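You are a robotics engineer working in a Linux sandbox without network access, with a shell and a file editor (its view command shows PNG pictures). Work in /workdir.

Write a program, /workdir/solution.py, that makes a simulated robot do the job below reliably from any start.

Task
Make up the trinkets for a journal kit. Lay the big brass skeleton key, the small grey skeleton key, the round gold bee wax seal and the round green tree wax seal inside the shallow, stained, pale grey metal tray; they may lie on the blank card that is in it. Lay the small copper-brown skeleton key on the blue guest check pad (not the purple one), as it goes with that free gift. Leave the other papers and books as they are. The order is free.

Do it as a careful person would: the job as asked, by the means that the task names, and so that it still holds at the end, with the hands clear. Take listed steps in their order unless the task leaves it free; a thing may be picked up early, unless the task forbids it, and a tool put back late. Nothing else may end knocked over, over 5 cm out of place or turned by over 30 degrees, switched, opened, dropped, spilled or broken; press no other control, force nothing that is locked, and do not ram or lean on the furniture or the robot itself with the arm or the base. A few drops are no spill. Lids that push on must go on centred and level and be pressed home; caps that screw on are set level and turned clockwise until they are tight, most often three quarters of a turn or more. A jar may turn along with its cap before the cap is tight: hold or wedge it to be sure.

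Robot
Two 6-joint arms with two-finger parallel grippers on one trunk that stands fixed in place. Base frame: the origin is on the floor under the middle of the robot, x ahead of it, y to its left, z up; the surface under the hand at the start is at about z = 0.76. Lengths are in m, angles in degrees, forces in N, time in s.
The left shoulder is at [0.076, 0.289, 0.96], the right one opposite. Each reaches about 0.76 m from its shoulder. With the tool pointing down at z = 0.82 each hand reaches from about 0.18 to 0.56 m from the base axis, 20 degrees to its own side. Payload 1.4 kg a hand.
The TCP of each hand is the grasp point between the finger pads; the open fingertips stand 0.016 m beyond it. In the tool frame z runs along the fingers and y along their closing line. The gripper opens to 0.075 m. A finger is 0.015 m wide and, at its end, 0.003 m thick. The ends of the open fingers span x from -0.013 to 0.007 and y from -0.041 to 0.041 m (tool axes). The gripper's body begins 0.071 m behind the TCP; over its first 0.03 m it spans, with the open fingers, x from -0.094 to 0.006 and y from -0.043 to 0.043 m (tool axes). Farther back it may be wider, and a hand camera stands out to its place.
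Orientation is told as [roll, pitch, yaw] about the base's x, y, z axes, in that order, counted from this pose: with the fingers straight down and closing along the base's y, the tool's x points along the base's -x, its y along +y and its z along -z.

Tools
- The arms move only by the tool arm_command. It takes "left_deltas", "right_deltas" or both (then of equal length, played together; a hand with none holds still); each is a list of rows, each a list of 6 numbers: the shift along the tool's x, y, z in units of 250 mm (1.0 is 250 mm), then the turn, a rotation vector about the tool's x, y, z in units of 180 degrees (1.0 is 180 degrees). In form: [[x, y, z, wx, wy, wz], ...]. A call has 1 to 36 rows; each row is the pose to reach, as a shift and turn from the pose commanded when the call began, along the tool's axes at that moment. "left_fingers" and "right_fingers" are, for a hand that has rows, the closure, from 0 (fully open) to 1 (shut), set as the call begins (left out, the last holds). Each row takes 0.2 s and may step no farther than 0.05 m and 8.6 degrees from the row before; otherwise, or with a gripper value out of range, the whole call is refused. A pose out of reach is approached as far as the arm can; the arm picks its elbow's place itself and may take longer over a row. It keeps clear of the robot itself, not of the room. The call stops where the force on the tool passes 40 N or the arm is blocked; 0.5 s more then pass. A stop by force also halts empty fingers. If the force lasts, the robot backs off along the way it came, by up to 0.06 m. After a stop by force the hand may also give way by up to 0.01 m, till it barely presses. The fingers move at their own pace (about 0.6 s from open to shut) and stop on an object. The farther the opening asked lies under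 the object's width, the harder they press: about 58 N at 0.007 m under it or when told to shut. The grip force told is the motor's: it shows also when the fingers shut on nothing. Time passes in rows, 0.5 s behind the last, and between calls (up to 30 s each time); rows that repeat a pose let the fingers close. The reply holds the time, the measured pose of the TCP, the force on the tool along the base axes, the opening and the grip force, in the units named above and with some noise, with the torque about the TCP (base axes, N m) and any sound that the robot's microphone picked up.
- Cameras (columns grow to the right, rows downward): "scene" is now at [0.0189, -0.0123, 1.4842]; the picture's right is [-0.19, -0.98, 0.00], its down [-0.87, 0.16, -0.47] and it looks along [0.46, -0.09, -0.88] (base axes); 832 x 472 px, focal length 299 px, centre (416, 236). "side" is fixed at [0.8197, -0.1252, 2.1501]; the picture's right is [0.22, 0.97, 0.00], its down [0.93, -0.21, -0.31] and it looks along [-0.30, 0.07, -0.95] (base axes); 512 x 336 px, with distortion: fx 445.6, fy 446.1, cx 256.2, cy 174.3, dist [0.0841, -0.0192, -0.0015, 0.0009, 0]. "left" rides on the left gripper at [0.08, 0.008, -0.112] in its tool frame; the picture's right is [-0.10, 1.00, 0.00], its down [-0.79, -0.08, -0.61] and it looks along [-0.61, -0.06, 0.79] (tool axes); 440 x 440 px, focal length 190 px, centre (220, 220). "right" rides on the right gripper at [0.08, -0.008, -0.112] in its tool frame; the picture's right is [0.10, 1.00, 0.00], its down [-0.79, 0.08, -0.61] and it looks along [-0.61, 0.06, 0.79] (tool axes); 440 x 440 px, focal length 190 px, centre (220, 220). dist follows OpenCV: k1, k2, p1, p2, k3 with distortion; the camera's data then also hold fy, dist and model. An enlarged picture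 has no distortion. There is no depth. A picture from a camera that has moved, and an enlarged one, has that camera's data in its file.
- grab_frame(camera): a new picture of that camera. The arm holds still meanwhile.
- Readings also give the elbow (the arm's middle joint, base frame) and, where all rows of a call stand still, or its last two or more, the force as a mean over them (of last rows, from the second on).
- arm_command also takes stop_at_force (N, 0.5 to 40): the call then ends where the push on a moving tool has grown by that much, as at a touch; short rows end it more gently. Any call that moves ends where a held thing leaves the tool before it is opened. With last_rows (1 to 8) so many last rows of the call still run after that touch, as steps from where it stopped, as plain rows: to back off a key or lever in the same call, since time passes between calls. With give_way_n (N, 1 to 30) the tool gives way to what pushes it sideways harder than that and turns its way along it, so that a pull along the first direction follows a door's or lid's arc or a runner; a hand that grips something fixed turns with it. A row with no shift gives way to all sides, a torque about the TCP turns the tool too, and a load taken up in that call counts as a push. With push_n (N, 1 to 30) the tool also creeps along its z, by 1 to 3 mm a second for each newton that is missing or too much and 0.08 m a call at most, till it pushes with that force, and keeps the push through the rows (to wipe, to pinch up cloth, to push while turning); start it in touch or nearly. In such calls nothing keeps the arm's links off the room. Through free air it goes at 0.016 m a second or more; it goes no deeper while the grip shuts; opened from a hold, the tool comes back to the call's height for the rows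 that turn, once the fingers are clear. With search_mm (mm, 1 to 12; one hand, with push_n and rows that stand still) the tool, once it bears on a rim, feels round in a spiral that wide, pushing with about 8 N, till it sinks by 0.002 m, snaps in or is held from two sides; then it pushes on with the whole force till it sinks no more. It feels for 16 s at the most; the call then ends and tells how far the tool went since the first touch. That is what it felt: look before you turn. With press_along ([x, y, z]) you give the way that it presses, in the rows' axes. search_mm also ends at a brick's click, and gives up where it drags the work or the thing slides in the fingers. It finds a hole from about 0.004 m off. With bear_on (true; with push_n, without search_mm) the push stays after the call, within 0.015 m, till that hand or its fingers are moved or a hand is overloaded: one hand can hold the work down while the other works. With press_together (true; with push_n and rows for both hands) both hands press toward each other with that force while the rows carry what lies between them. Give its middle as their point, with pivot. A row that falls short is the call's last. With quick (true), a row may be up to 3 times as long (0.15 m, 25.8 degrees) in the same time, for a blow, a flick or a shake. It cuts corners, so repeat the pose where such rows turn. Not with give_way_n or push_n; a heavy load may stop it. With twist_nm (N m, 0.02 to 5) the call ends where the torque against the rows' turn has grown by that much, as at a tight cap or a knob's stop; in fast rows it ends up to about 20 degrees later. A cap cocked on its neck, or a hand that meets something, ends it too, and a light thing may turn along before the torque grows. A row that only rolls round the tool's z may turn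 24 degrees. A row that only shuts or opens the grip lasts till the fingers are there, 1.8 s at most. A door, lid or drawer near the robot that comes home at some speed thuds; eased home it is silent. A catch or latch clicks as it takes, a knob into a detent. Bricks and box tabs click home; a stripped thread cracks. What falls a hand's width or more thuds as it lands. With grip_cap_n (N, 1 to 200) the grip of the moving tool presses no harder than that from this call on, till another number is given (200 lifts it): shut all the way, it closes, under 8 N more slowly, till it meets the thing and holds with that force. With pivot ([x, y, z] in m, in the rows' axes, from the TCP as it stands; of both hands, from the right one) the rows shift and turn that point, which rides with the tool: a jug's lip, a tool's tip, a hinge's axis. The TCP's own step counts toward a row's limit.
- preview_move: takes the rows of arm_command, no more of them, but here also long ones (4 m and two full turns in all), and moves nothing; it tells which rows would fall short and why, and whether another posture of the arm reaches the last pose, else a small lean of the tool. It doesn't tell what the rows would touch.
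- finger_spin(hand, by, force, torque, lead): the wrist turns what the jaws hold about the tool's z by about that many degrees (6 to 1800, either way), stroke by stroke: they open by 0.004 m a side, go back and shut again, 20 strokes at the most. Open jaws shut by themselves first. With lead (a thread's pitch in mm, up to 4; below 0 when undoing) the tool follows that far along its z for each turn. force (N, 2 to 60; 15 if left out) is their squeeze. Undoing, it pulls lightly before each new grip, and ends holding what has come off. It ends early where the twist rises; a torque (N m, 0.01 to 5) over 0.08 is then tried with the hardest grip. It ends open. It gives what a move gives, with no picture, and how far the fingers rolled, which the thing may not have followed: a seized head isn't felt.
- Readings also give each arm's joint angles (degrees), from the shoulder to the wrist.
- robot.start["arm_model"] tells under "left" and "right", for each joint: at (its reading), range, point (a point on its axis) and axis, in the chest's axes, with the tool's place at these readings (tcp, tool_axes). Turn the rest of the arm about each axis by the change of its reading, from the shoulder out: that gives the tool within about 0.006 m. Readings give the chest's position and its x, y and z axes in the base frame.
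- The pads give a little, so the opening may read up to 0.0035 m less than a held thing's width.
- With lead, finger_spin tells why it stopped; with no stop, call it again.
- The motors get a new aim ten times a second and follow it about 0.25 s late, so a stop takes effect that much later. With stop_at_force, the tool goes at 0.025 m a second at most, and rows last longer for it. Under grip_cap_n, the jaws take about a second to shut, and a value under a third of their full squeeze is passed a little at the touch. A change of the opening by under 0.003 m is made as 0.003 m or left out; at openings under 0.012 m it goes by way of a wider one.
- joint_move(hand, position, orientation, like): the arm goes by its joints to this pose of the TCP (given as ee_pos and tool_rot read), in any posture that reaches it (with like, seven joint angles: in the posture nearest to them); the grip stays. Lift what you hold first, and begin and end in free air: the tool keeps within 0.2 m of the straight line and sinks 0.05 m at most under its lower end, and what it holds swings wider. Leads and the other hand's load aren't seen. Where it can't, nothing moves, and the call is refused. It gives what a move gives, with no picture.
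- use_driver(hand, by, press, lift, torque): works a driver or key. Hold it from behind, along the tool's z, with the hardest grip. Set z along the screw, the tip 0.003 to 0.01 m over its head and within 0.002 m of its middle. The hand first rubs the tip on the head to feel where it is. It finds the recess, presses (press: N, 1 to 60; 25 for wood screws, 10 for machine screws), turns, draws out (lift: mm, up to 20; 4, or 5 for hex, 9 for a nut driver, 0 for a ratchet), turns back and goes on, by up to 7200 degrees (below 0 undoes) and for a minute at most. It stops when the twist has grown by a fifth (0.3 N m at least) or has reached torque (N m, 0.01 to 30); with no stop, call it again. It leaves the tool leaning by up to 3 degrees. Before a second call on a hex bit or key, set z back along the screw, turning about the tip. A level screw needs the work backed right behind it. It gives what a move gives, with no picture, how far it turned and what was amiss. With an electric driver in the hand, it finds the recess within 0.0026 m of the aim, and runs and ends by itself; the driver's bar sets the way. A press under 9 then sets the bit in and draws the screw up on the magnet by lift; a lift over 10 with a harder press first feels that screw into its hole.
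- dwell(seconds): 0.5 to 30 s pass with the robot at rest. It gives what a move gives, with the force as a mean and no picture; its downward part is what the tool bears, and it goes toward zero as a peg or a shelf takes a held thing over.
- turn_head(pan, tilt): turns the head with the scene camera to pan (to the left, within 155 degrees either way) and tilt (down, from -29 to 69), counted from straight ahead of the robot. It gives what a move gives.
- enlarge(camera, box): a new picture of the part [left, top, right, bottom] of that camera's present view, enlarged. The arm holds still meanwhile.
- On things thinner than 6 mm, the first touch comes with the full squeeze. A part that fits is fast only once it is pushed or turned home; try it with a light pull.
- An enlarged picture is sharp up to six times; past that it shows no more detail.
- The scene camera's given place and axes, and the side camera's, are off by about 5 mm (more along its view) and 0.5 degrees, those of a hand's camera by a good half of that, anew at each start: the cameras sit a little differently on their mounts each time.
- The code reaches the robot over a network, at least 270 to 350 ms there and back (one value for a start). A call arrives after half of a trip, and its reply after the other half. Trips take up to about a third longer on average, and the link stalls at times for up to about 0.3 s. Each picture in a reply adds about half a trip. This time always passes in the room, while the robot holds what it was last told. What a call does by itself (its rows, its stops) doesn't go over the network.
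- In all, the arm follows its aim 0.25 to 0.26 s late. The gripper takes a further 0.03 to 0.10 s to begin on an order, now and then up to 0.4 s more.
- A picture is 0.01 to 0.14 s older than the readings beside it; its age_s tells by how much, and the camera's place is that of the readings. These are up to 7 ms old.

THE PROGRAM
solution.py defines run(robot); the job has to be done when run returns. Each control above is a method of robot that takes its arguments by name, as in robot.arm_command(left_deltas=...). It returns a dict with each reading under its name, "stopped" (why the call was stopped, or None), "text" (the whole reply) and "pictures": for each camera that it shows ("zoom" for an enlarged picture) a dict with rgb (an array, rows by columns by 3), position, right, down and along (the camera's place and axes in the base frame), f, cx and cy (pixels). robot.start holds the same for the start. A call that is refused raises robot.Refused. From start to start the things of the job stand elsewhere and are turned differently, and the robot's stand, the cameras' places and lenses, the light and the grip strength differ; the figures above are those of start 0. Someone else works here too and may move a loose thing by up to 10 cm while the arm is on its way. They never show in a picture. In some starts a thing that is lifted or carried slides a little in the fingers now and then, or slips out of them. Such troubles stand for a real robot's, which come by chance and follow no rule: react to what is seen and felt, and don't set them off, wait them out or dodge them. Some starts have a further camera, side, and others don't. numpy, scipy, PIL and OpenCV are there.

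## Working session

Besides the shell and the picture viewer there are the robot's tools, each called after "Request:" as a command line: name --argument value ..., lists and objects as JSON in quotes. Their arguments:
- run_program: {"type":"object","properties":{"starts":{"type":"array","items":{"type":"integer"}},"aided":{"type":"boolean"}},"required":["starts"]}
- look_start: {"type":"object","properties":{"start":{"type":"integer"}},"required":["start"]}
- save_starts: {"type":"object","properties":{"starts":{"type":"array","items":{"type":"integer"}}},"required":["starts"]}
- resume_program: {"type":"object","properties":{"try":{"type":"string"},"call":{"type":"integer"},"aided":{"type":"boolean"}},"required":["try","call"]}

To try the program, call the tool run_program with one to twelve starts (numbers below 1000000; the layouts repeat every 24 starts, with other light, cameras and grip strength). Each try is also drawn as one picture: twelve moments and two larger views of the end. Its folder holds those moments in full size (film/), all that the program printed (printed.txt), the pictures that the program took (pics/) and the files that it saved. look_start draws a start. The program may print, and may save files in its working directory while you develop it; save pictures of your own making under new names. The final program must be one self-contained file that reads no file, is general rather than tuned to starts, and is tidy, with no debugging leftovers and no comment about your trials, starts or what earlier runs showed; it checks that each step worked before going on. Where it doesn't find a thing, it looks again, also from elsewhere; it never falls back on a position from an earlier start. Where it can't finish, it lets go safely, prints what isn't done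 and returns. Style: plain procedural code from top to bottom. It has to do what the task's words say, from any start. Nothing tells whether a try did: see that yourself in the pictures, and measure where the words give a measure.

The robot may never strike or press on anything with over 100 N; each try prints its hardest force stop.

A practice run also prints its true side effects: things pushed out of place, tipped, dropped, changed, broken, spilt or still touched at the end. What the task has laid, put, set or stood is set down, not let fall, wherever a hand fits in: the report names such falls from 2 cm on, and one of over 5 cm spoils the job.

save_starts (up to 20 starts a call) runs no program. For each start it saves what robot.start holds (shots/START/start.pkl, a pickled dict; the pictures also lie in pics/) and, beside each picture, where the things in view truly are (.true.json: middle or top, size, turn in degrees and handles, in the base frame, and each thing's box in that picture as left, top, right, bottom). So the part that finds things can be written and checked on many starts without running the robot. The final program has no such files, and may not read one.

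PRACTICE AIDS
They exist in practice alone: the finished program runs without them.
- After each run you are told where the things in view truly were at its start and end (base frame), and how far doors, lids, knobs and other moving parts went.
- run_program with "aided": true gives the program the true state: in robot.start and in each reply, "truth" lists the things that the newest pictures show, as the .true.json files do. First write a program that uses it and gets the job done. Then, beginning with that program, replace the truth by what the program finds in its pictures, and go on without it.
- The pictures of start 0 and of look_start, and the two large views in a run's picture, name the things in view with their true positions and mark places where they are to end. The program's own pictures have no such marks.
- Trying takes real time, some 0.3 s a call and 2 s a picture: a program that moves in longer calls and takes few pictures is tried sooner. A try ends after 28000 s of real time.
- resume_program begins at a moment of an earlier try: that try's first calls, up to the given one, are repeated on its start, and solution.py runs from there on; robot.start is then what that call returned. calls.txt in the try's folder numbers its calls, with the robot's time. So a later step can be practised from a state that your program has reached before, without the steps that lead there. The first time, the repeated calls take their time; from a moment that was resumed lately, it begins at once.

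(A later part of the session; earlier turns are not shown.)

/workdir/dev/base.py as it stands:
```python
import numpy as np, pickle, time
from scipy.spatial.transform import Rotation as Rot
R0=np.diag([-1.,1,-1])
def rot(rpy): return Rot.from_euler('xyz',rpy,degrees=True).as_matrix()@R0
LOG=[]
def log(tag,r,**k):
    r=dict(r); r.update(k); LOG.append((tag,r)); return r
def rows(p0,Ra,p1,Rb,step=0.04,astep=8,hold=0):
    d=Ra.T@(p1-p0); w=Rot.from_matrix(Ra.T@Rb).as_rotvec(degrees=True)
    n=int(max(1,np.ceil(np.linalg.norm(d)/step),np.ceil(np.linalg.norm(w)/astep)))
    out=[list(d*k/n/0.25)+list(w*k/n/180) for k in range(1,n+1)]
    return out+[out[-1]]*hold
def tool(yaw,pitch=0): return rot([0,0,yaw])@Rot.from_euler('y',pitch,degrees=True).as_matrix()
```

View /tmp/a.png

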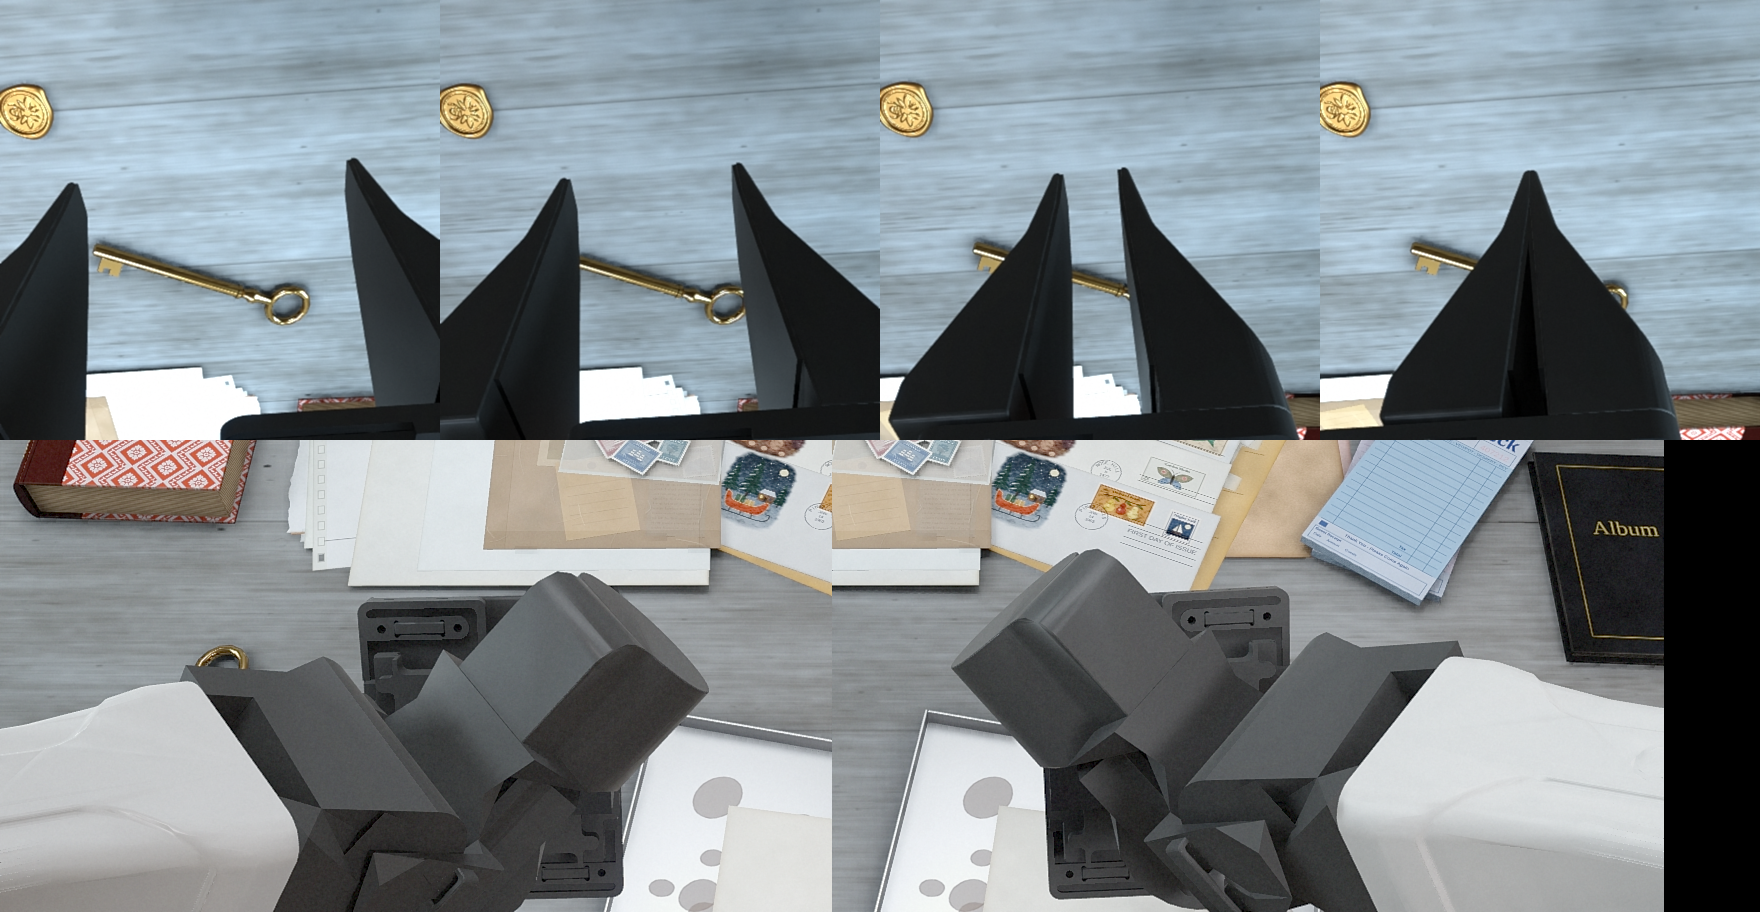

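View /tmp/b.png

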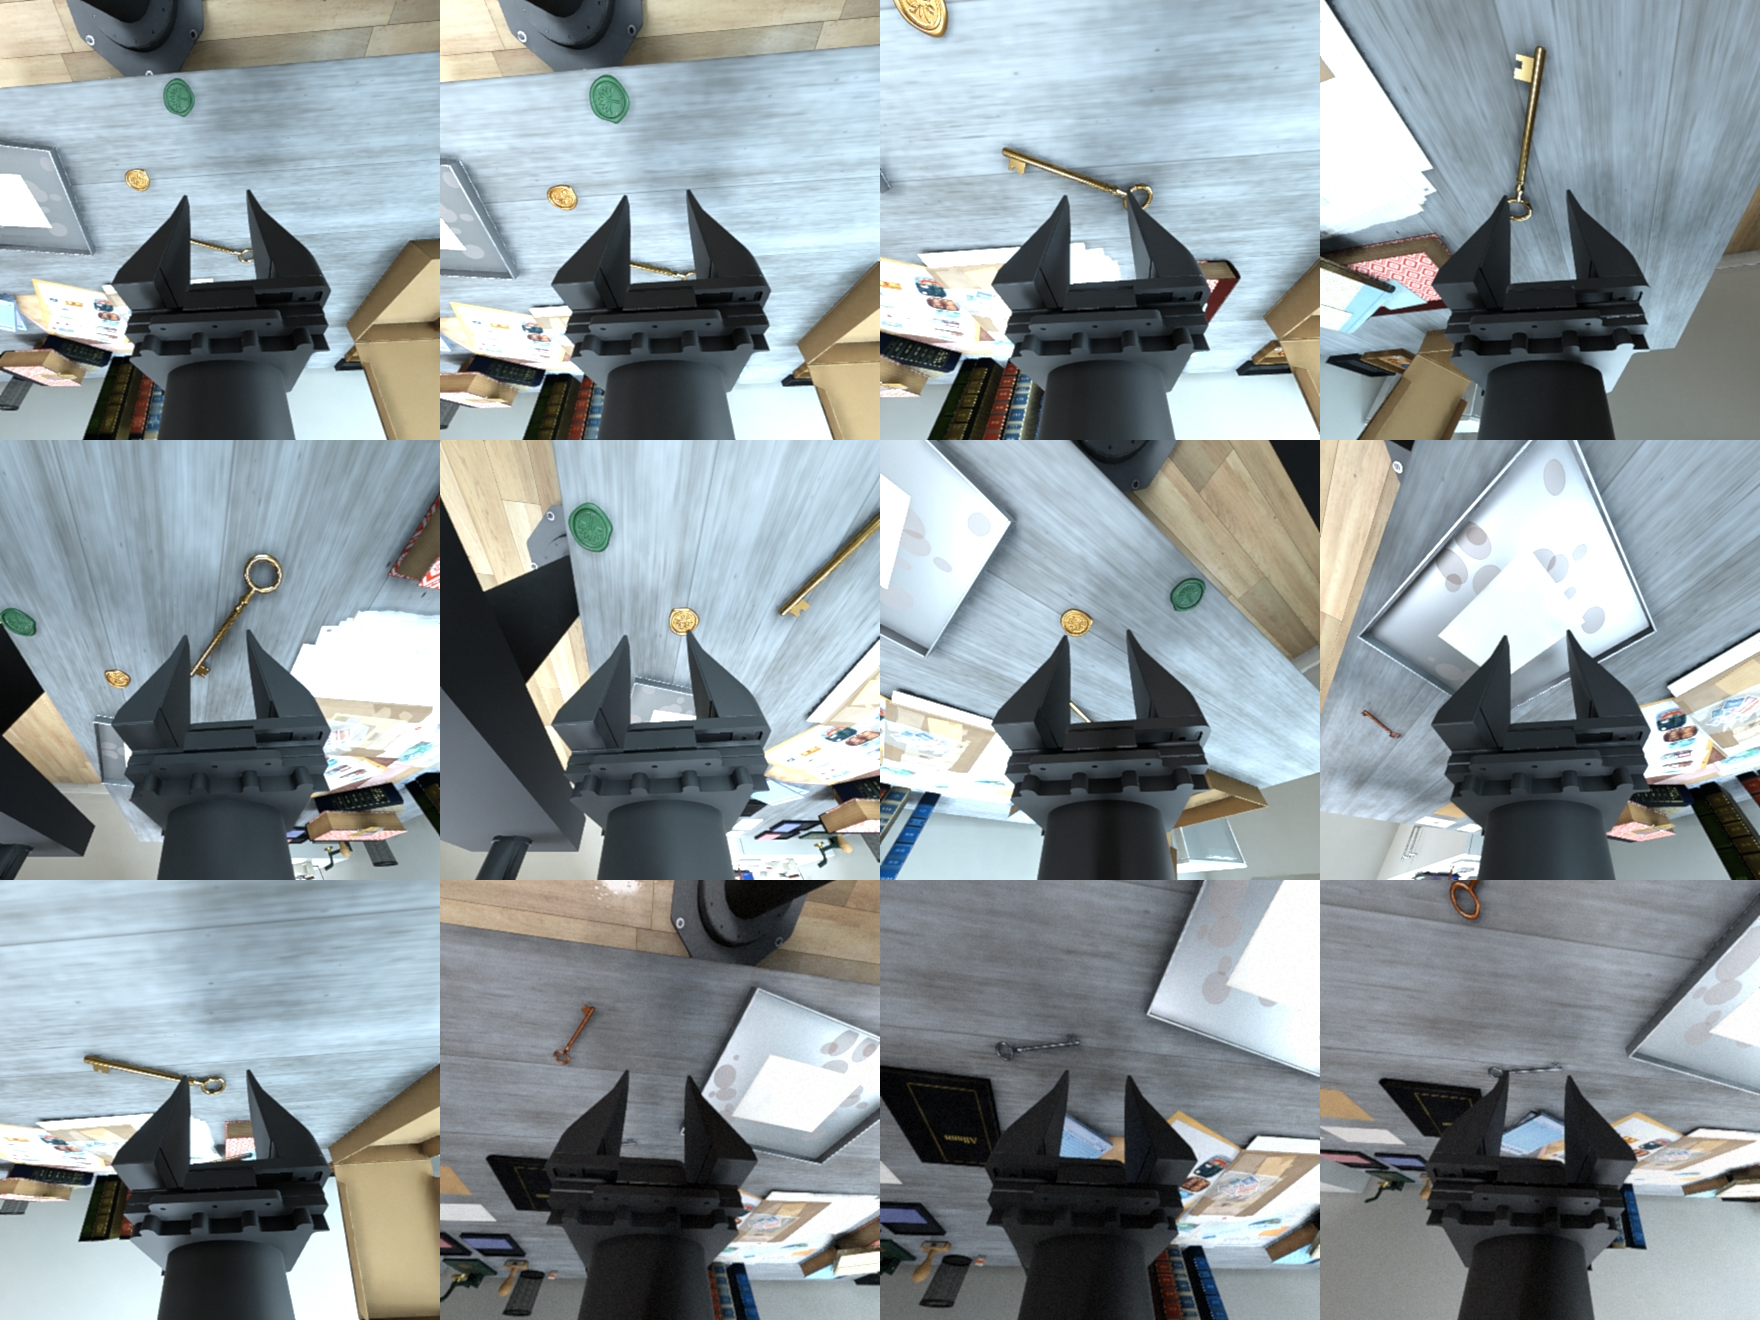

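```bash
cd /workdir; cat > dev/loc1.py <<'EOF'
import numpy as np, cv2, pickle, sys, time
from scipy.spatial.transform import Rotation as Rot
PX=0.001; XMAX=0.85; YMAX=0.70; SHAPE=(720,1400); Z=0.76
def cam_of(p): return dict(pos=np.array(p['position'],float),R=Rot.from_matrix(np.array([p['right'],p['down'],p['along']]).T).as_matrix(),K=np.array([[p['f'],0,p['cx']-.5],[0,p['f'],p['cy']-.5],[0,0,1]]))
def plane_H(c,z,x0=XMAX,y0=YMAX,px=PX):
    A=np.array([[0,-px,x0],[-px,0,y0],[0,0,z]])-np.outer(c['pos'],[0,0,1])
    return c['K']@c['R'].T@A
def warp(img,H,shape,flags=cv2.INTER_LINEAR):
    return cv2.warpPerspective(img,H,shape[::-1],flags=flags|cv2.WARP_INVERSE_MAP)
def grain(g,ok,s1=1.0,s2=5):
    ok=ok.astype(np.float32); g=np.log(g.astype(np.float32)+8)
    b=lambda a,s:cv2.GaussianBlur(a*ok,(0,0),s)/(cv2.GaussianBlur(ok,(0,0),s)+1e-4)
    d=b(g,s1)-b(g,s2)
    d=d/np.sqrt(b(d*d,8)+1e-5)
    return np.clip(d,-2.5,2.5)*ok
def make_map(pics):
    rgb=np.zeros(SHAPE+(3,),np.uint8); G=np.zeros(SHAPE,np.float32); W=np.zeros(SHAPE,np.float32)
    for p in pics:
        H=plane_H(cam_of(p),Z); im=warp(p['rgb'],H,SHAPE); ok=warp(np.ones(p['rgb'].shape[:2],np.float32),H,SHAPE)>0.999
        rgb[ok]=im[ok]; w=ok*p['f']**4/1e11
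        G+=(grain(im.mean(2),ok)*w).astype(np.float32); W+=w
    return rgb,G/(W+1e-6)
def locate(p,G,cam=None,verbose=False):
    c=cam or cam_of(p); c=dict(c)
    free=np.ones(p['rgb'].shape[:2],np.float32)
    cv2.fillPoly(free,[np.array([[160,180],[275,180],[350,250],[350,440],[90,440],[90,250]])],0); free[300:]=0
    gray=p['rgb'].mean(2).astype(np.float32)
    for reach,half in((30,22),(8,18),(3,16)):
        r0=int((XMAX-c['pos'][0])/PX)-250; c0=int((YMAX-c['pos'][1])/PX)-250
        H=plane_H(c,Z,XMAX-r0*PX,YMAX-c0*PX)
        ok=warp(free,H,(500,500))>0.999
        yy,xx=np.mgrid[:500,:500]; ok&=(H[2,0]*xx+H[2,1]*yy+H[2,2])>0.02
        g=grain(warp(gray,H,(500,500)),ok)
        P3=[];P2=[];sc=[]
        for r in range(half,500-half,18):
            for q in range(half,500-half,18):
                if ok[r-half:r+half+1,q-half:q+half+1].mean()<0.97: continue
                a,b=r0+r-half-reach,c0+q-half-reach; n=2*(half+reach)+1
                if a<0 or b<0 or a+n>SHAPE[0] or b+n>SHAPE[1]: continue
                m=cv2.matchTemplate(G[a:a+n,b:b+n],g[r-half:r+half+1,q-half:q+half+1],cv2.TM_CCOEFF_NORMED)
                _,v,_,(j,i)=cv2.minMaxLoc(m)
                if v<0.4 or min(i,j)==0 or max(i,j)==2*reach: continue
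                di=(m[i-1,j]-m[i+1,j])/(2*(m[i-1,j]-2*v+m[i+1,j])-1e-9); dj=(m[i,j-1]-m[i,j+1])/(2*(m[i,j-1]-2*v+m[i,j+1])-1e-9)
                P3.append([XMAX-(r0+r+i+di-reach)*PX,YMAX-(c0+q+j+dj-reach)*PX,Z]); u=H@[q,r,1]; P2.append(u[:2]/u[2]); sc.append(v)
        P3=np.array(P3);P2=np.array(P2)
        if len(P3)<10: return None
        Hh,inl=cv2.findHomography(P2,P3[:,:2]*1000,cv2.RANSAC,{30:3.0,8:1.5,3:1.0}[reach],maxIters=5000)
        inl=inl.ravel()>0
        rv=Rot.from_matrix(c['R'].T).as_rotvec().reshape(3,1); tv=(-c['R'].T@c['pos']).reshape(3,1)
        rv,tv=cv2.solvePnPRefineLM(P3[inl],P2[inl],c['K'],None,rv,tv)
        c['R']=Rot.from_rotvec(rv.ravel()).as_matrix().T; c['pos']=-c['R']@tv.ravel()
        e=cv2.projectPoints(P3[inl],rv,tv,c['K'],None)[0][:,0]-P2[inl]
        if verbose: print('   ',len(P3),inl.sum(),np.round(np.median(sc),2),np.round(e.std(),2),end='')
    return c
if __name__=='__main__':
  np.set_printoptions(precision=1,suppress=True,linewidth=200)
  for s in sys.argv[1:]:
    L=pickle.load(open(f'runs/003_start{s}/log.pkl','rb'))
    rgb,G=make_map([r['pictures']['zoom'] for k,r in L if k=='zoom'])
    cv2.imwrite(f'/tmp/map{s}.png',np.vstack([rgb[...,::-1],cv2.cvtColor(np.clip(G*50+128,0,255).astype(np.uint8),cv2.COLOR_GRAY2BGR)]))
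    for i,(k,r) in enumerate(L):
        if k!='hand': continue
        h=r['hand']; p=r['pictures'][h]; c0=cam_of(p); t=time.time()
        rd=L[i-1][1]; tcp=np.array(rd[h+'_ee_pos'])
        print(h[0],np.round(tcp*1000),np.array(rd[h+'_tool_rot']).round(),end='')
        c=locate(p,G,verbose=True)
        if c is None: print('fail'); continue
        dR=c['R']@c0['R'].T
        print(' | rot',Rot.from_matrix(dR).as_rotvec(degrees=True),'tcp',(c['pos']+dR@(tcp-c0['pos'])-tcp)*1000,round(time.time()-t,1))
EOF
python3 dev/loc1.py 0 4; python3 -c "
import pickle
L=pickle.load(open('runs/003_start0/log.pkl','rb'))
print([list(r.keys()) for k,r in L if k=='hand'][0])"
```

```text
l [300. 249. 884.] [-0. -0.  0.]    197 171 0.91 0.47    187 165 0.95 0.27    181 165 0.96 0.18 | rot [ 1.3 -0.2  1.6] tcp [6.7 4.8 0.3] 0.2
l [303. 248. 833.] [-0. -0.  0.]    135 116 0.91 0.39    142 129 0.96 0.3    142 127 0.96 0.18 | rot [ 1.3 -0.2  1.5] tcp [6.7 4.8 0.7] 0.2
l [451. 248. 836.] [-0. -0.  0.]    147 145 0.93 0.54    168 158 0.97 0.18    169 164 0.97 0.16 | rot [1.2 0.1 1.5] tcp [6.9 3.4 0.9] 0.2
l [450. 248. 836.] [-1. -0. 80.]    132 123 0.91 0.64    145 133 0.97 0.37    147 128 0.97 0.25 | rot [1.  0.6 1.5] tcp [3.7 5.1 1.1] 0.2
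l [452. 250. 835.] [  1.  -0. -80.]    132 123 0.9 0.72    147 134 0.97 0.5    142 122 0.97 0.24 | rot [ 1.1 -0.   1.8] tcp [5.8 2.7 1.5] 0.2
l [300. 147. 833.] [ -0.  -1. -80.]    96 84 0.92 0.57    99 88 0.97 0.29    97 93 0.98 0.23 | rot [ 1.5 -0.6  1.6] tcp [6.6 4.8 0.6] 0.1
l [302. 148. 833.] [-0. -0. 40.]    108 72 0.75 1.19    108 74 0.84 0.47    85 73 0.93 0.39 | rot [ 2.1 -0.7  1.7] tcp [ 5.7  8.1 -1.1] 0.1
l [351. -50. 832.] [ -0.  -0. -44.]    114 88 0.78 1.06    110 74 0.84 0.85    100 70 0.88 0.44 | rot [ 2.5 -1.3  1.9] tcp [10.1  6.3 -5.1] 0.1
l [351. -54. 839.] [-1. -0. 30.]    120 94 0.74 1.09    127 89 0.75 0.6    98 76 0.9 0.33 | rot [ 2.  -0.6  1.5] tcp [ 7.   9.3 -3.4] 0.2
l [400. 300. 835.] [  0. -20.   0.]    142 139 0.93 0.37    156 151 0.97 0.18    157 155 0.97 0.19 | rot [0.4 0.2 1.8] tcp [5.4 2.6 1.2] 0.2
r [ 302. -250.  885.] [ 0. -1. -0.]    173 116 0.8 0.47    157 119 0.84 0.3    129 112 0.85 0.24 | rot [0.4 2.5 0.7] tcp [3.5 1.8 3.7] 0.2
r [ 302. -249.  835.] [ 0. -1.  0.]    126 80 0.79 1.21    109 77 0.85 0.74    93 82 0.88 0.37 | rot [0.2 2.6 0.8] tcp [4.4 1.7 2.8] 0.2
r [ 453. -248.  836.] [ 0. -1. -0.]    141 100 0.84 0.71    145 104 0.9 0.48    116 93 0.92 0.29 | rot [0.9 3.2 1.1] tcp [3.9 2.  4.8] 0.2
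r [ 453. -248.  837.] [  1.  -0. -80.]    135 129 0.82 0.69    157 138 0.91 0.56    158 124 0.92 0.43 | rot [1.3 2.6 0.9] tcp [4.  2.1 3.8] 0.2
r [ 452. -250.  836.] [-0. -0. 79.]    149 83 0.71 1.01    136 89 0.89 0.7    112 91 0.9 0.42 | rot [0.2 3.  0.6] tcp [ 3.1 -1.3  3.1] 0.2
r [ 301. -149.  833.] [ 0. -1. 80.]    88 67 0.78 1.3    100 67 0.86 0.42    82 60 0.9 0.3 | rot [-1.5  2.4  0.8] tcp [ 4.5 -3.8  1.8] 0.1
r [ 301. -149.  833.] [  0.  -0. -40.]    92 36 0.65 2.75    67 32 0.64 0.94    51 25 0.77 0.51 | rot [2.4 2.6 1.9] tcp [ 9.6 -4.5 -7.7] 0.2
r [350.  50. 829.] [ 0.  0. 45.]    109 88 0.72 0.98    109 80 0.82 0.66    105 65 0.82 0.48 | rot [-2.3  2.5  0.8] tcp [ 8.5 -8.9 -0.7] 0.1
r [351.  52. 840.] [  1.  -0. -30.]    109 80 0.72 1.11    121 75 0.82 0.37    94 78 0.91 0.34 | rot [-1.8  2.3  1.1] tcp [ 6.7 -6.6 -0.9] 0.2
r [ 400. -300.  835.] [ -0. -20.  -0.]    143 110 0.85 0.57    142 99 0.9 0.3    118 100 0.92 0.24 | rot [0.6 2.8 1.4] tcp [1.2 4.1 1. ] 0.2
l [303. 251. 882.] [-0. -1.  0.]    180 157 0.82 0.47    174 151 0.93 0.26    169 152 0.94 0.23 | rot [-0.8  2.1 -2.5] tcp [ 7.2 -6.6 -6.5] 0.2
l [304. 250. 834.] [-0. -1.  0.]    118 111 0.82 0.8    132 108 0.92 0.38    120 98 0.95 0.24 | rot [-0.9  2.  -2.5] tcp [ 7.3 -6.5 -5.5] 0.2
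l [451. 249. 835.] [-0. -1.  0.]    136 118 0.81 1.1    134 111 0.92 0.39    122 102 0.95 0.26 | rot [-1.   2.2 -2.6] tcp [ 4.3 -6.4 -5.9] 0.2
l [452. 248. 836.] [-1.  0. 80.]    143 133 0.85 1.02    145 119 0.94 0.5    144 119 0.95 0.39 | rot [-1.5  2.4 -2.5] tcp [ 3.5  0.2 -7.2] 0.2
l [453. 249. 835.] [  1.  -0. -80.]    135 100 0.83 0.79    141 110 0.94 0.75    135 89 0.93 0.56 | rot [-0.9  2.3 -2. ] tcp [-2.1 -5.9 -7.3] 0.2
l [301. 149. 834.] [  0.  -1. -80.]    96 84 0.77 0.61    101 82 0.95 0.3    91 85 0.96 0.25 | rot [ 0.3  2.5 -2.5] tcp [ 1.3 -1.9 -7.2] 0.1
l [302. 148. 834.] [-1. -0. 40.]    103 79 0.69 0.79    105 81 0.78 0.45    92 74 0.85 0.34 | rot [ 0.   2.3 -2.7] tcp [ 7.9  1.2 -6.5] 0.1
l [350. -49. 831.] [ -0.   0. -45.]    115 86 0.7 1.09    109 73 0.82 0.58    100 62 0.85 0.47 | rot [ 0.8  2.8 -2.4] tcp [  7.3   5.1 -10. ] 0.1
l [352. -52. 839.] [-1. -0. 30.]    129 119 0.67 0.97    131 107 0.91 0.46    117 103 0.92 0.42 | rot [ 0.5  2.5 -2.8] tcp [  8.7   8.7 -10.4] 0.1
l [402. 300. 834.] [  0. -20.   0.]    135 131 0.76 0.7    140 130 0.94 0.42    140 119 0.95 0.23 | rot [-0.2  2.2 -2.9] tcp [ 5.8 -8.2 -6.6] 0.1
r [ 301. -250.  884.] [ 0. -0. -0.]    202 175 0.83 0.42    192 181 0.94 0.33    189 172 0.94 0.25 | rot [ 2.   0.3 -1.7] tcp [ 6.   9.6 -4. ] 0.2
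r [ 301. -249.  834.] [ 0. -0. -0.]    144 125 0.82 0.53    143 129 0.94 0.34    146 128 0.94 0.2 | rot [ 2.   0.2 -1.8] tcp [ 5.8  9.2 -3.1] 0.2
r [ 452. -249.  836.] [ 0. -1.  0.]    149 139 0.87 0.76    150 121 0.95 0.45    143 124 0.96 0.26 | rot [ 2.   0.3 -1.7] tcp [ 2.9  9.  -3.8] 0.2
r [ 453. -250.  836.] [  1.   0. -80.]    136 107 0.87 0.82    149 101 0.93 0.33    126 102 0.95 0.36 | rot [ 2.6  0.3 -1.8] tcp [ 5.3  4.9 -3.5] 0.2
r [ 452. -250.  836.] [-1. -0. 80.]    150 116 0.79 1.87    149 68 0.88 1.55    99 53 0.9 1.28 | rot [ 0.5  1.8 -3. ] tcp [ 3.3  4.6 -4.8] 0.2
r [ 302. -147.  834.] [-0. -1. 80.]    102 99 0.82 0.51    103 97 0.96 0.4    105 97 0.97 0.33 | rot [ 1.5  0.8 -1.6] tcp [-0.1  5.8 -4.5] 0.1
r [ 301. -148.  834.] [  1.  -0. -40.]    117 85 0.76 1.11    127 73 0.88 0.51    99 76 0.89 0.3 | rot [ 1.7  0.3 -1.8] tcp [ 6.5  5.4 -2.4] 0.1
r [350.  51. 831.] [ 0. -0. 44.]    111 85 0.7 0.93    113 67 0.77 0.58    97 59 0.84 0.4 | rot [ 1.   1.7 -2. ] tcp [ 3.3  0.6 -5.6] 0.1
r [350.  51. 835.] [  0.  -0. -30.]    116 94 0.85 0.57    122 101 0.94 0.46    117 92 0.95 0.33 | rot [ 1.3  1.  -1.7] tcp [ 4.3  2.2 -3.7] 0.2
r [ 402. -300.  836.] [ -0. -20.  -0.]    143 139 0.83 0.38    152 144 0.96 0.23    157 142 0.96 0.19 | rot [ 2.4  0.  -1. ] tcp [ 3.9  9.8 -2. ] 0.2
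['stopped', 'text', 'taken', 'truth', 'pictures', 'hand', 'cmd']
```

View /tmp/map4.png

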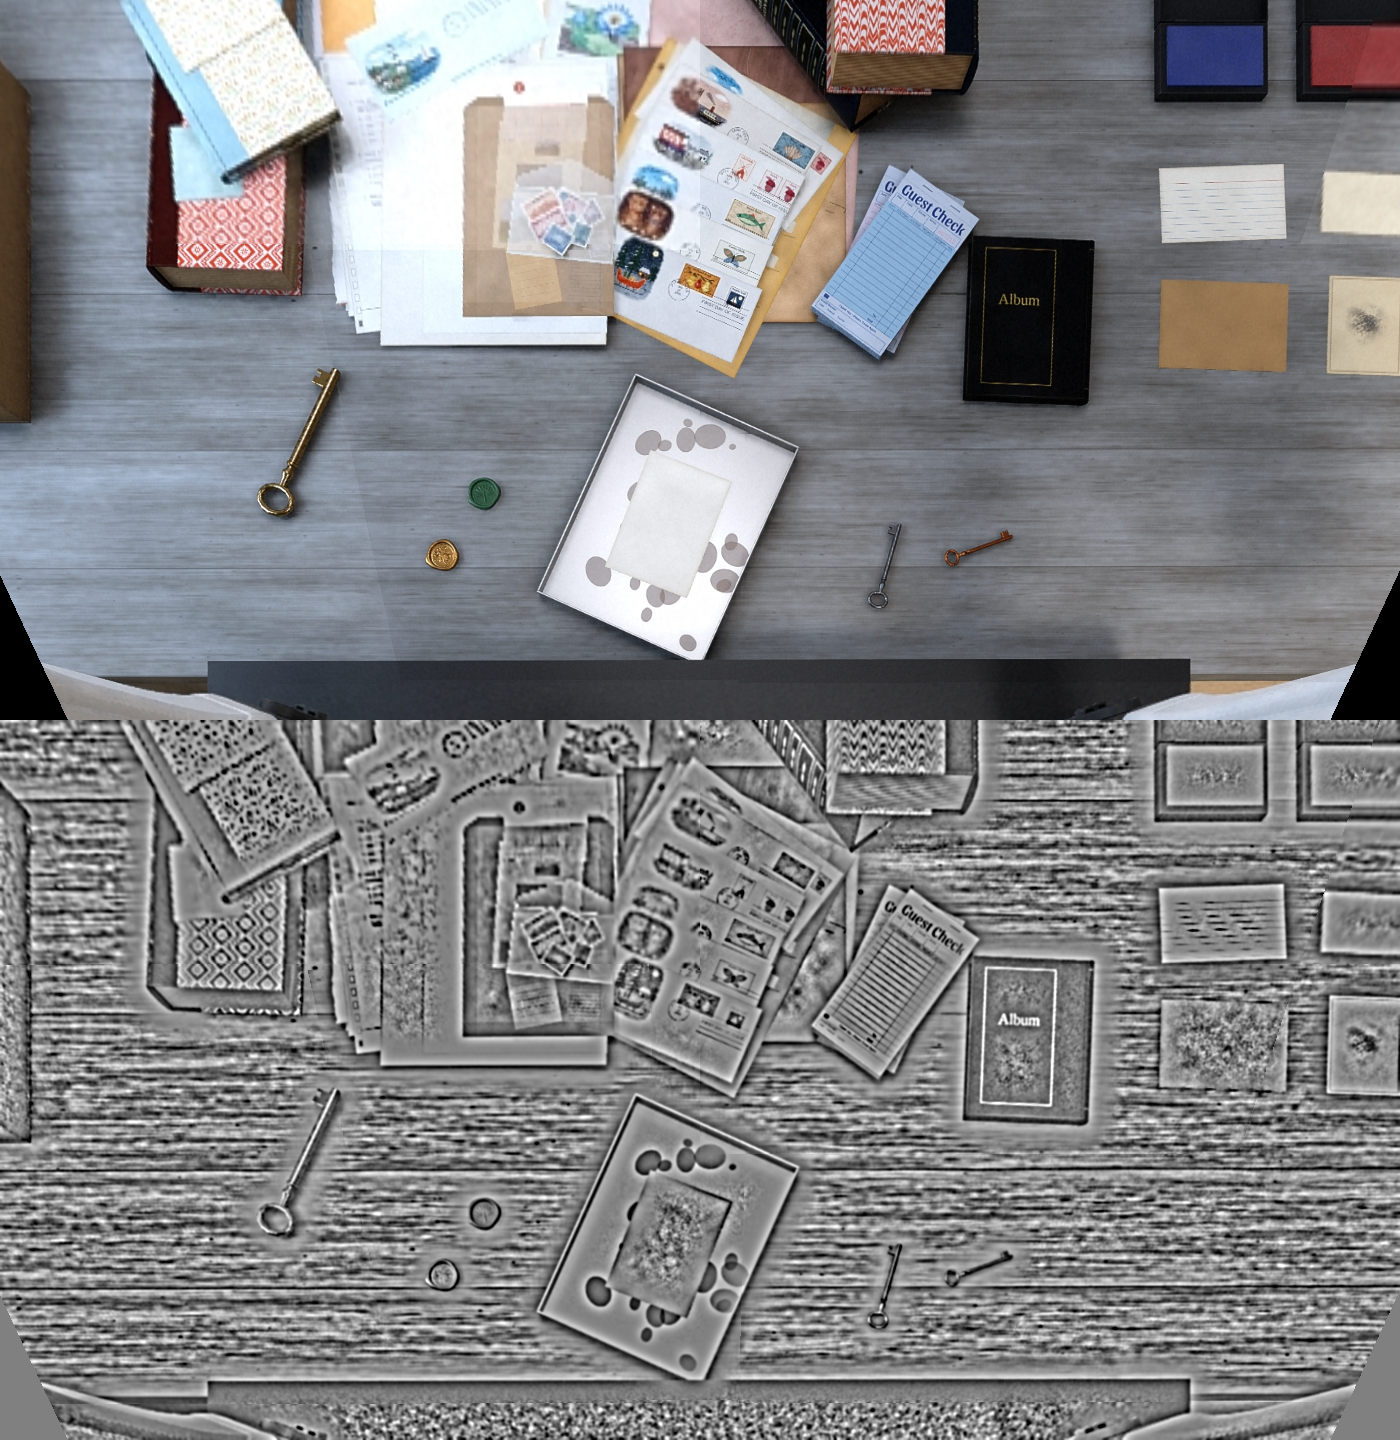

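```bash
cd /workdir; cat > dev/fing1.py <<'EOF'
from loc1 import *
np.set_printoptions(precision=1,suppress=True,linewidth=200)
R0=np.diag([-1.,1,-1])
def rot(rpy): return Rot.from_euler('xyz',rpy,degrees=True).as_matrix()@R0
tiles=[]
for s in (0,1,4,8):
    L=pickle.load(open(f'/workdir/runs/003_start{s}/log.pkl','rb'))
    T={'left':[],'right':[]}
    for i,(k,r) in enumerate(L):
        if k!='fing': continue
        h=r['hand']; p=r['pictures']['zoom']; c=cam_of(p); rd=L[i-1][1]
        R=rot(rd[h+'_tool_rot']); t=np.array(rd[h+'_ee_pos']); gap=rd[h+'_finger_gap']
        pos=R.T@(c['pos']-t); Rc=R.T@c['R']
        g=cv2.GaussianBlur(p['rgb'].mean(2),(0,0),1)
        thr=(np.percentile(g[:120],50)+np.percentile(g,10))/2
        n,lab=cv2.connectedComponents((g<thr).astype(np.uint8))
        m=np.isin(lab,[l for l in set(lab[-1])|set(lab[300:,0])|set(lab[300:,-1]) if l>0])
        m=cv2.morphologyEx(m.astype(np.uint8),cv2.MORPH_OPEN,np.ones((3,3),np.uint8))>0
        tips=[]
        if gap>0.01:
          mid=(c['K']@Rc.T@(np.array([0,0,0.016])-pos)); mid=int(mid[0]/mid[2])
          for a,b in((0,mid),(mid,440)):
            ys,xs=np.nonzero(m[:,a:b]); y=ys.min(); x=xs[ys<y+4].mean()+a
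            d=Rc@np.linalg.inv(c['K'])@[x,y,1]; tips.append(d/d[2])
          T[h].append((gap,tips,pos))
        if gap>0.07:
            for sg in(-1,1):
                A=np.array([[0.0001,0,-0.04],[0,0,sg*gap/2],[0,0.0001,-0.025]])-np.outer(pos,[0,0,1])
                im=warp(p['rgb'],c['K']@Rc.T@A,(500,600)); im=(255*(im/255.)**0.5).astype(np.uint8)[...,::-1].copy()
                for x in range(0,600,100): cv2.line(im,(x,0),(x,500),(0,0,255) if x==400 else (0,200,0),1)
                for y in range(50,500,100): cv2.line(im,(0,y),(600,y),(0,0,255) if y==250 else (0,200,0),1)
                tiles.append(im)
    for h in T:
        gaps=np.array([t[0] for t in T[h]]); w=np.array([t[1][1][1]-t[1][0][1] for t in T[h]])
        a,b=np.polyfit(gaps,w,1); depth=1/a
        print(s,h,T[h][0][2]*1000,'extra',round(b*depth*1000,2),[ (T[h][0][2]+depth*(t[1][0]+t[1][1])/2)*1000 for t in T[h]])
cv2.imwrite('/tmp/a.png',np.vstack([np.hstack(tiles[0:2]),np.hstack(tiles[8:10])]))
EOF
cd dev; python3 fing1.py
```

```text
0 left [  80.3    7.7 -112.3] extra 3.46 [array([ 8.7, -2.3, 15.5]), array([ 8.8, -2.3, 15.5]), array([ 8.6, -2.2, 15.5])]
0 right [  79.5   -8.  -111.7] extra 32.59 [array([-25.7,   0.3,  74. ]), array([-25.6,   0.3,  74. ]), array([ 8.9, 12.9, 74. ])]
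1 left [  80.2    7.8 -112.5] extra 3.1 [array([ 6.7, -2.1, 14.4]), array([ 6.5, -2.2, 14.4]), array([ 6.3, -2.3, 14.4])]
1 right [  79.7   -8.9 -111.6] extra 2.81 [array([6.6, 1.5, 8.7]), array([6.5, 2.4, 8.7]), array([6.7, 2.3, 8.7])]
4 left [  80.1    8.1 -112.1] extra 3.31 [array([10. ,  4.6, 11.4]), array([ 9.9,  4.7, 11.4]), array([ 9.8,  4.7, 11.4])]
4 right [  80.9   -8.2 -111.5] extra 3.32 [array([ 6.4, -1.8, 14.5]), array([ 6.4, -1.7, 14.5]), array([ 6.5, -1.9, 14.5])]
8 left [  80.4    7.5 -112.5] extra 14.24 [array([-8.8, -1.9, 38. ]), array([-3.8, -5.1, 38. ]), array([-3.8,  4. , 38. ])]
8 right [  79.    -8.3 -111.6] extra 6.75 [array([27.2,  3.5,  0.9]), array([26.9,  9.4,  0.9]), array([12.1, -0.7,  0.9])]
```

View /tmp/a.png

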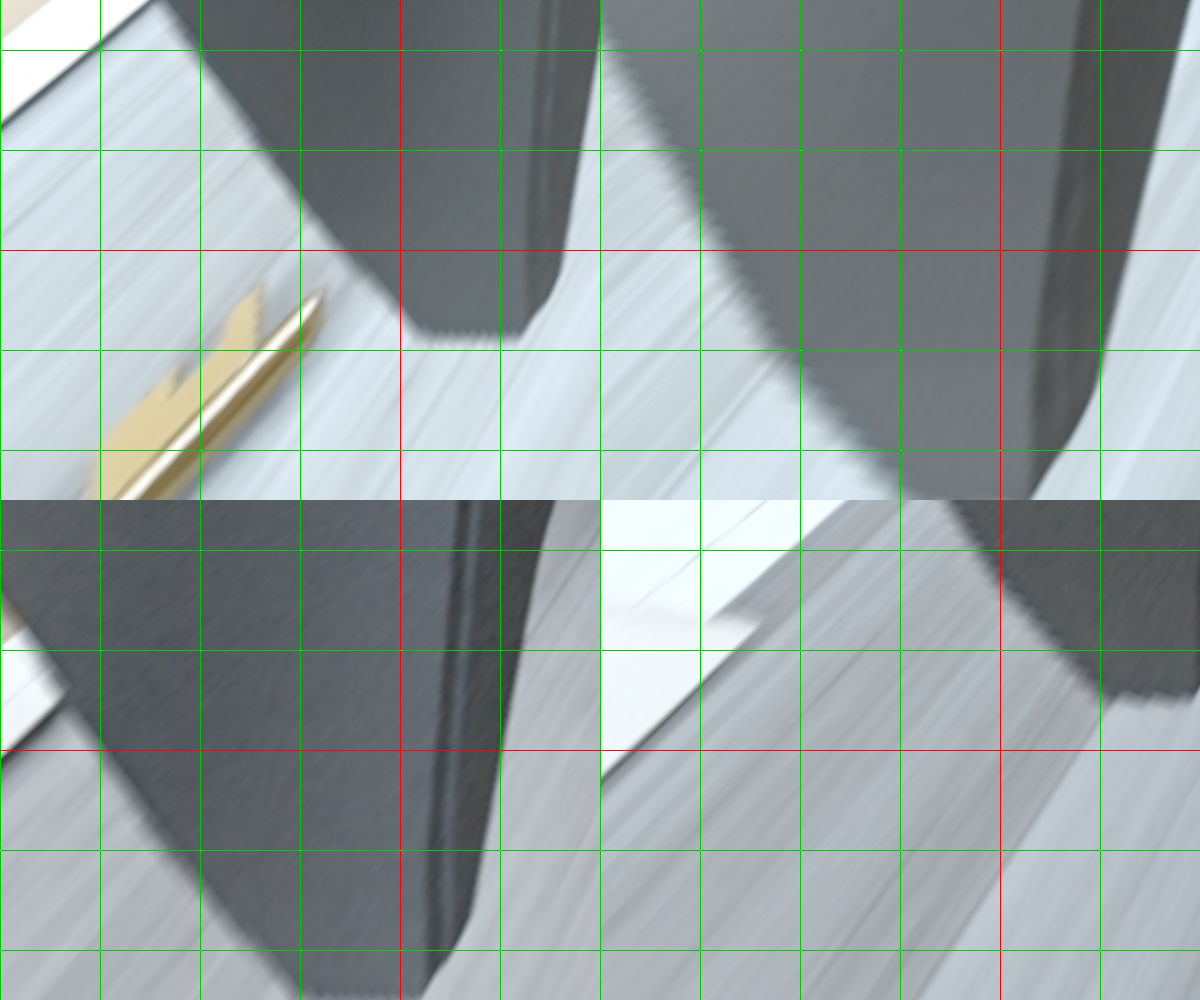

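```bash
cd /workdir; cat dev/base.py > solution.py; cat >> solution.py <<'EOF'
def run(robot):
    s=log('start',robot.start)
    cmd={h:(np.array(s[h+'_ee_pos']),rot(s[h+'_tool_rot'])) for h in('left','right')}
    def go(h,p,R,step=0.04,hold=1,**k):
        p=np.array(p,float)
        r=robot.arm_command(**{h+'_deltas':rows(*cmd[h],p,R,step=step,hold=hold)},**k)
        cmd[h]=(p,R)
        return log('go',r,hand=h,cmd=cmd[h])
    r=go('left',[0.14,0.55,1.0],tool(60))
    r=go('right',[0.35,-0.3,0.86],tool(0))
    def pv(p,R):
        p0,Ra=cmd['right']
        d=Ra.T@(np.array(p)-p0); w=Rot.from_matrix(Ra.T@R).as_rotvec(degrees=True)
        r=robot.preview_move(right_deltas=[list(d/0.25)+list(w/180)])
        return r
    r=pv([0.3,-0.3,0.776],tool(0)); print(r)
    r=pv([0.7,-0.3,0.776],tool(0)); print(r)
    for y in(-0.3,-0.15,-0.42):
      for x in (0.26,0.24,0.22,0.20,0.18):
        for yaw,pitch in((0,0),(0,-15),(0,15),(60,0),(-60,-15),(90,0)):
            print(x,y,yaw,pitch,pv([x,y,0.776],tool(yaw,pitch))['text'][:300].replace('\n',' | '))
    for x in (0.56,0.6,0.63,0.68):
        for yaw,pitch in((0,0),(0,-10),(0,-15),(0,-20),(90,0)):
            print(x,yaw,pitch,pv([x,-0.3,0.79],tool(yaw,pitch))['text'][:300].replace('\n',' | '))
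    print('.\n'*1500)
EOF
cat > dev/kin1.py <<'EOF'
import numpy as np,pickle
from scipy.spatial.transform import Rotation as Rot
np.set_printoptions(precision=1,suppress=True,linewidth=200)
J=[0,1,3,4,5,6]
def fk(m,q):
    R=np.eye(3);t=np.zeros(3);ax=[];pt=[]
    for j,a in zip(J,q):
        w=np.array(m['axis'][j]);w/=np.linalg.norm(w);p=np.array(m['point'][j])
        ax.append(R@w);pt.append(R@p+t)
        Q=Rot.from_rotvec(w*np.radians(a-m['at'][j])).as_matrix()
        t=R@(p-Q@p)+t;R=R@Q
    p=R@np.array(m['tcp'])+t
    Jc=np.vstack([np.cross(ax,p-np.array(pt)).T,np.array(ax).T])
    return p+[0,0,0.96],R@Rot.from_matrix(np.array(m['tool_axes']).T).as_matrix(),Jc
def ik(m,p,R,q):
    q=np.array(q,float)
    for i in range(30):
        a,B,Jc=fk(m,q);e=np.r_[p-a,Rot.from_matrix(R@B.T).as_rotvec()]
        q+=np.degrees(np.linalg.solve(Jc.T@Jc+1e-5*np.eye(6),Jc.T@e))
    return q
if __name__=='__main__':
  L=pickle.load(open('/workdir/runs/003_start4/log.pkl','rb'));M=L[0][1]['arm_model'];last={}
  for k,r in L:
    if k!='go' or r['hand']!='right':continue
    h=r['hand'];q=np.array(r[h+'_joint angles'])[J];p,R,_=fk(M[h],q)
    qc=ik(M[h],*r['cmd'],q)
    print(h[0],(p-r[h+'_ee_pos'])*1000,'q',q,'dq',np.round(q-last.get(h,q)),'lag',qc-q);last[h]=q
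EOF
python3 dev/kin1.py
```

```text
r [0.1 0.2 0. ] q [-70.4   7.   92.3  80.6  90.  -10.2] dq [0. 0. 0. 0. 0. 0.] lag [-0.1  0.4 -0.2 -0.1  0.  -0.3]
r [-0.2 -0.  -0.3] q [ 10.1   4.1 111.8  64.2  89.8  10. ] dq [ 80.  -3.  20. -16.  -0.  20.] lag [-0.1  0.6 -0.7 -0.   0.2 -0. ]
r [ 0.1 -0.2 -0.1] q [ 10.    4.2 111.6  64.2  89.8  10. ] dq [-0.  0. -0.  0.  0.  0.] lag [-0.   0.5 -0.5 -0.   0.2 -0. ]
r [-0.1  0.1 -0.3] q [ 10.1   4.3 111.6  64.2  89.8  10. ] dq [0. 0. 0. 0. 0. 0.] lag [-0.1  0.4 -0.5 -0.   0.2 -0. ]
r [-0.2  0.  -0.2] q [ 10.1   4.3 111.6  64.2  89.8  10. ] dq [0. 0. 0. 0. 0. 0.] lag [-0.1  0.4 -0.5 -0.   0.2 -0. ]
r [0.1 0.1 0. ] q [ 10.1   4.3 111.5  64.2  89.8  10. ] dq [ 0.  0. -0.  0.  0.  0.] lag [-0.1  0.4 -0.4 -0.   0.2 -0. ]
r [-0.1 -0.   0.2] q [  9.9   7.5 118.9  53.1  89.8  10. ] dq [ -0.   3.   7. -11.   0.   0.] lag [ 0.1  0.6  0.4 -0.5  0.2 -0. ]
r [0.2 0.1 0. ] q [ 10.   13.  125.2  41.2  89.8  10. ] dq [  0.   6.   6. -12.   0.   0.] lag [-0.   0.7  0.2 -0.4  0.2 -0. ]
r [-0.3 -0.1  0.2] q [ 6.6 38.7 74.8 66.2 89.8  6.7] dq [ -3.  26. -50.  25.   0.  -3.] lag [-0.   0.9 -0.8  0.2  0.2 -0.1]
r [0.1 0.2 0.2] q [ 6.6 41.9 80.1 57.3 89.8  6.6] dq [ 0.  3.  5. -9.  0. -0.] lag [-0.   0.8  0.4 -0.5  0.2 -0. ]
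r [ 0.3  0.2 -0.1] q [ 1.1 31.2 88.3 60.6 89.8 80.6] dq [ -6. -11.   8.   3.   0.  74.] lag [-0.1 -0.6  0.2  0.3  0.2  0.4]
r [-0.4  0.3  0. ] q [ 1.  33.8 94.2 51.2 89.8 80.6] dq [-0.  3.  6. -9.  0.  0.] lag [-0.   0.6  0.3 -0.2  0.2  0.4]
r [-0.   0.1  0.1] q [ 13.2  34.   84.2  62.5  90.1 -66.3] dq [  12.    0.  -10.   11.    0. -147.] lag [ 0.  -1.   0.6 -0.3 -0.1 -0.5]
r [0.  0.1 0. ] q [ 13.2  35.9  90.6  52.7  90.1 -66.4] dq [  0.   2.   6. -10.   0.  -0.] lag [ 0.   0.7  0.2 -0.2 -0.1 -0.4]
r [ 0.3 -0.5 -0.2] q [ 38.   14.  112.5  53.5  89.9 -42.2] dq [ 25. -22.  22.   1.  -0.  24.] lag [-0.  -0.6  0.4  0.2  0.1  0.2]
r [-0.1 -0.6 -0.2] q [ 38.   18.2 118.3  42.9  89.9 -42.1] dq [  0.   4.   6. -11.   0.   0.] lag [-0.   0.4  0.5 -0.3  0.1  0.1]
r [ 0.5 -0.2  0. ] q [ 24.   10.7 116.3  52.8  90.   63.5] dq [-14.  -8.  -2.  10.   0. 106.] lag [-0.  -0.3  0.3  0.2 -0.   0.5]
r [ 0.  -0.2 -0.1] q [ 24.2  15.1 122.5  41.7  89.9  63.9] dq [  0.   4.   6. -11.  -0.   0.] lag [-0.2  0.7  0.1 -0.2  0.1  0.1]
r [-0.1  0.1 -0.5] q [49.8 59.4 38.3 81.9 90.   5.3] dq [ 26.  44. -84.  40.   0. -59.] lag [ 0.1  0.1 -0.1  0.3 -0.  -0.4]
r [-0.1 -0.   0.2] q [49.9 59.  50.2 70.4 90.   5.4] dq [  0.  -0.  12. -12.   0.   0.] lag [-0.   0.4 -0.4  0.4 -0.  -0.5]
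r [-0.3  0.1 -0.2] q [45.2 47.6 61.5 71.5 90.  74.5] dq [ -5. -11.  11.   1.   0.  69.] lag [-0.2 -0.8  0.1  0.1 -0.   0.5]
r [0.4 0.3 0. ] q [45.1 48.6 68.8 62.2 90.  74.6] dq [-0.  1.  7. -9.  0.  0.] lag [-0.1  0.5  0.2 -0.3 -0.   0.4]
r [-0.2 -0.3 -0.3] q [  0.2  10.8 115.9  33.9  90.6   0.4] dq [-45. -38.  47. -28.   1. -74.] lag [-0.2 -0.5  0.7 -0.7 -0.6 -0.4]
r [ 0.1 -0.1  0. ] q [  0.2  15.  122.1  22.5  90.6   0.3] dq [  0.   4.   6. -11.   0.  -0.] lag [-0.2  0.7  0.6 -0.9 -0.6 -0.3]
r [ 0.  -0.4 -0.3] q [ 52.3  -1.6 127.9  23.5 123.6 -47.1] dq [ 52. -17.   6.   1.  33. -47.] lag [ 0.1 -0.7 -0.3 -0.3  0.5 -0.3]
r [ 0.2  0.1 -0.1] q [  0.3   2.  105.   72.9  90.4  -0.1] dq [-52.   4. -23.  49. -33.  47.] lag [-0.3  0.6 -0.8  0.3 -0.4  0.1]
r [ 0.3 -0.1  0.1] q [-70.4   6.6  93.   80.1  90.2 -10.5] dq [-71.   5. -12.   7.  -0. -10.] lag [-0.1  0.8 -0.9  0.4 -0.2 -0. ]
```

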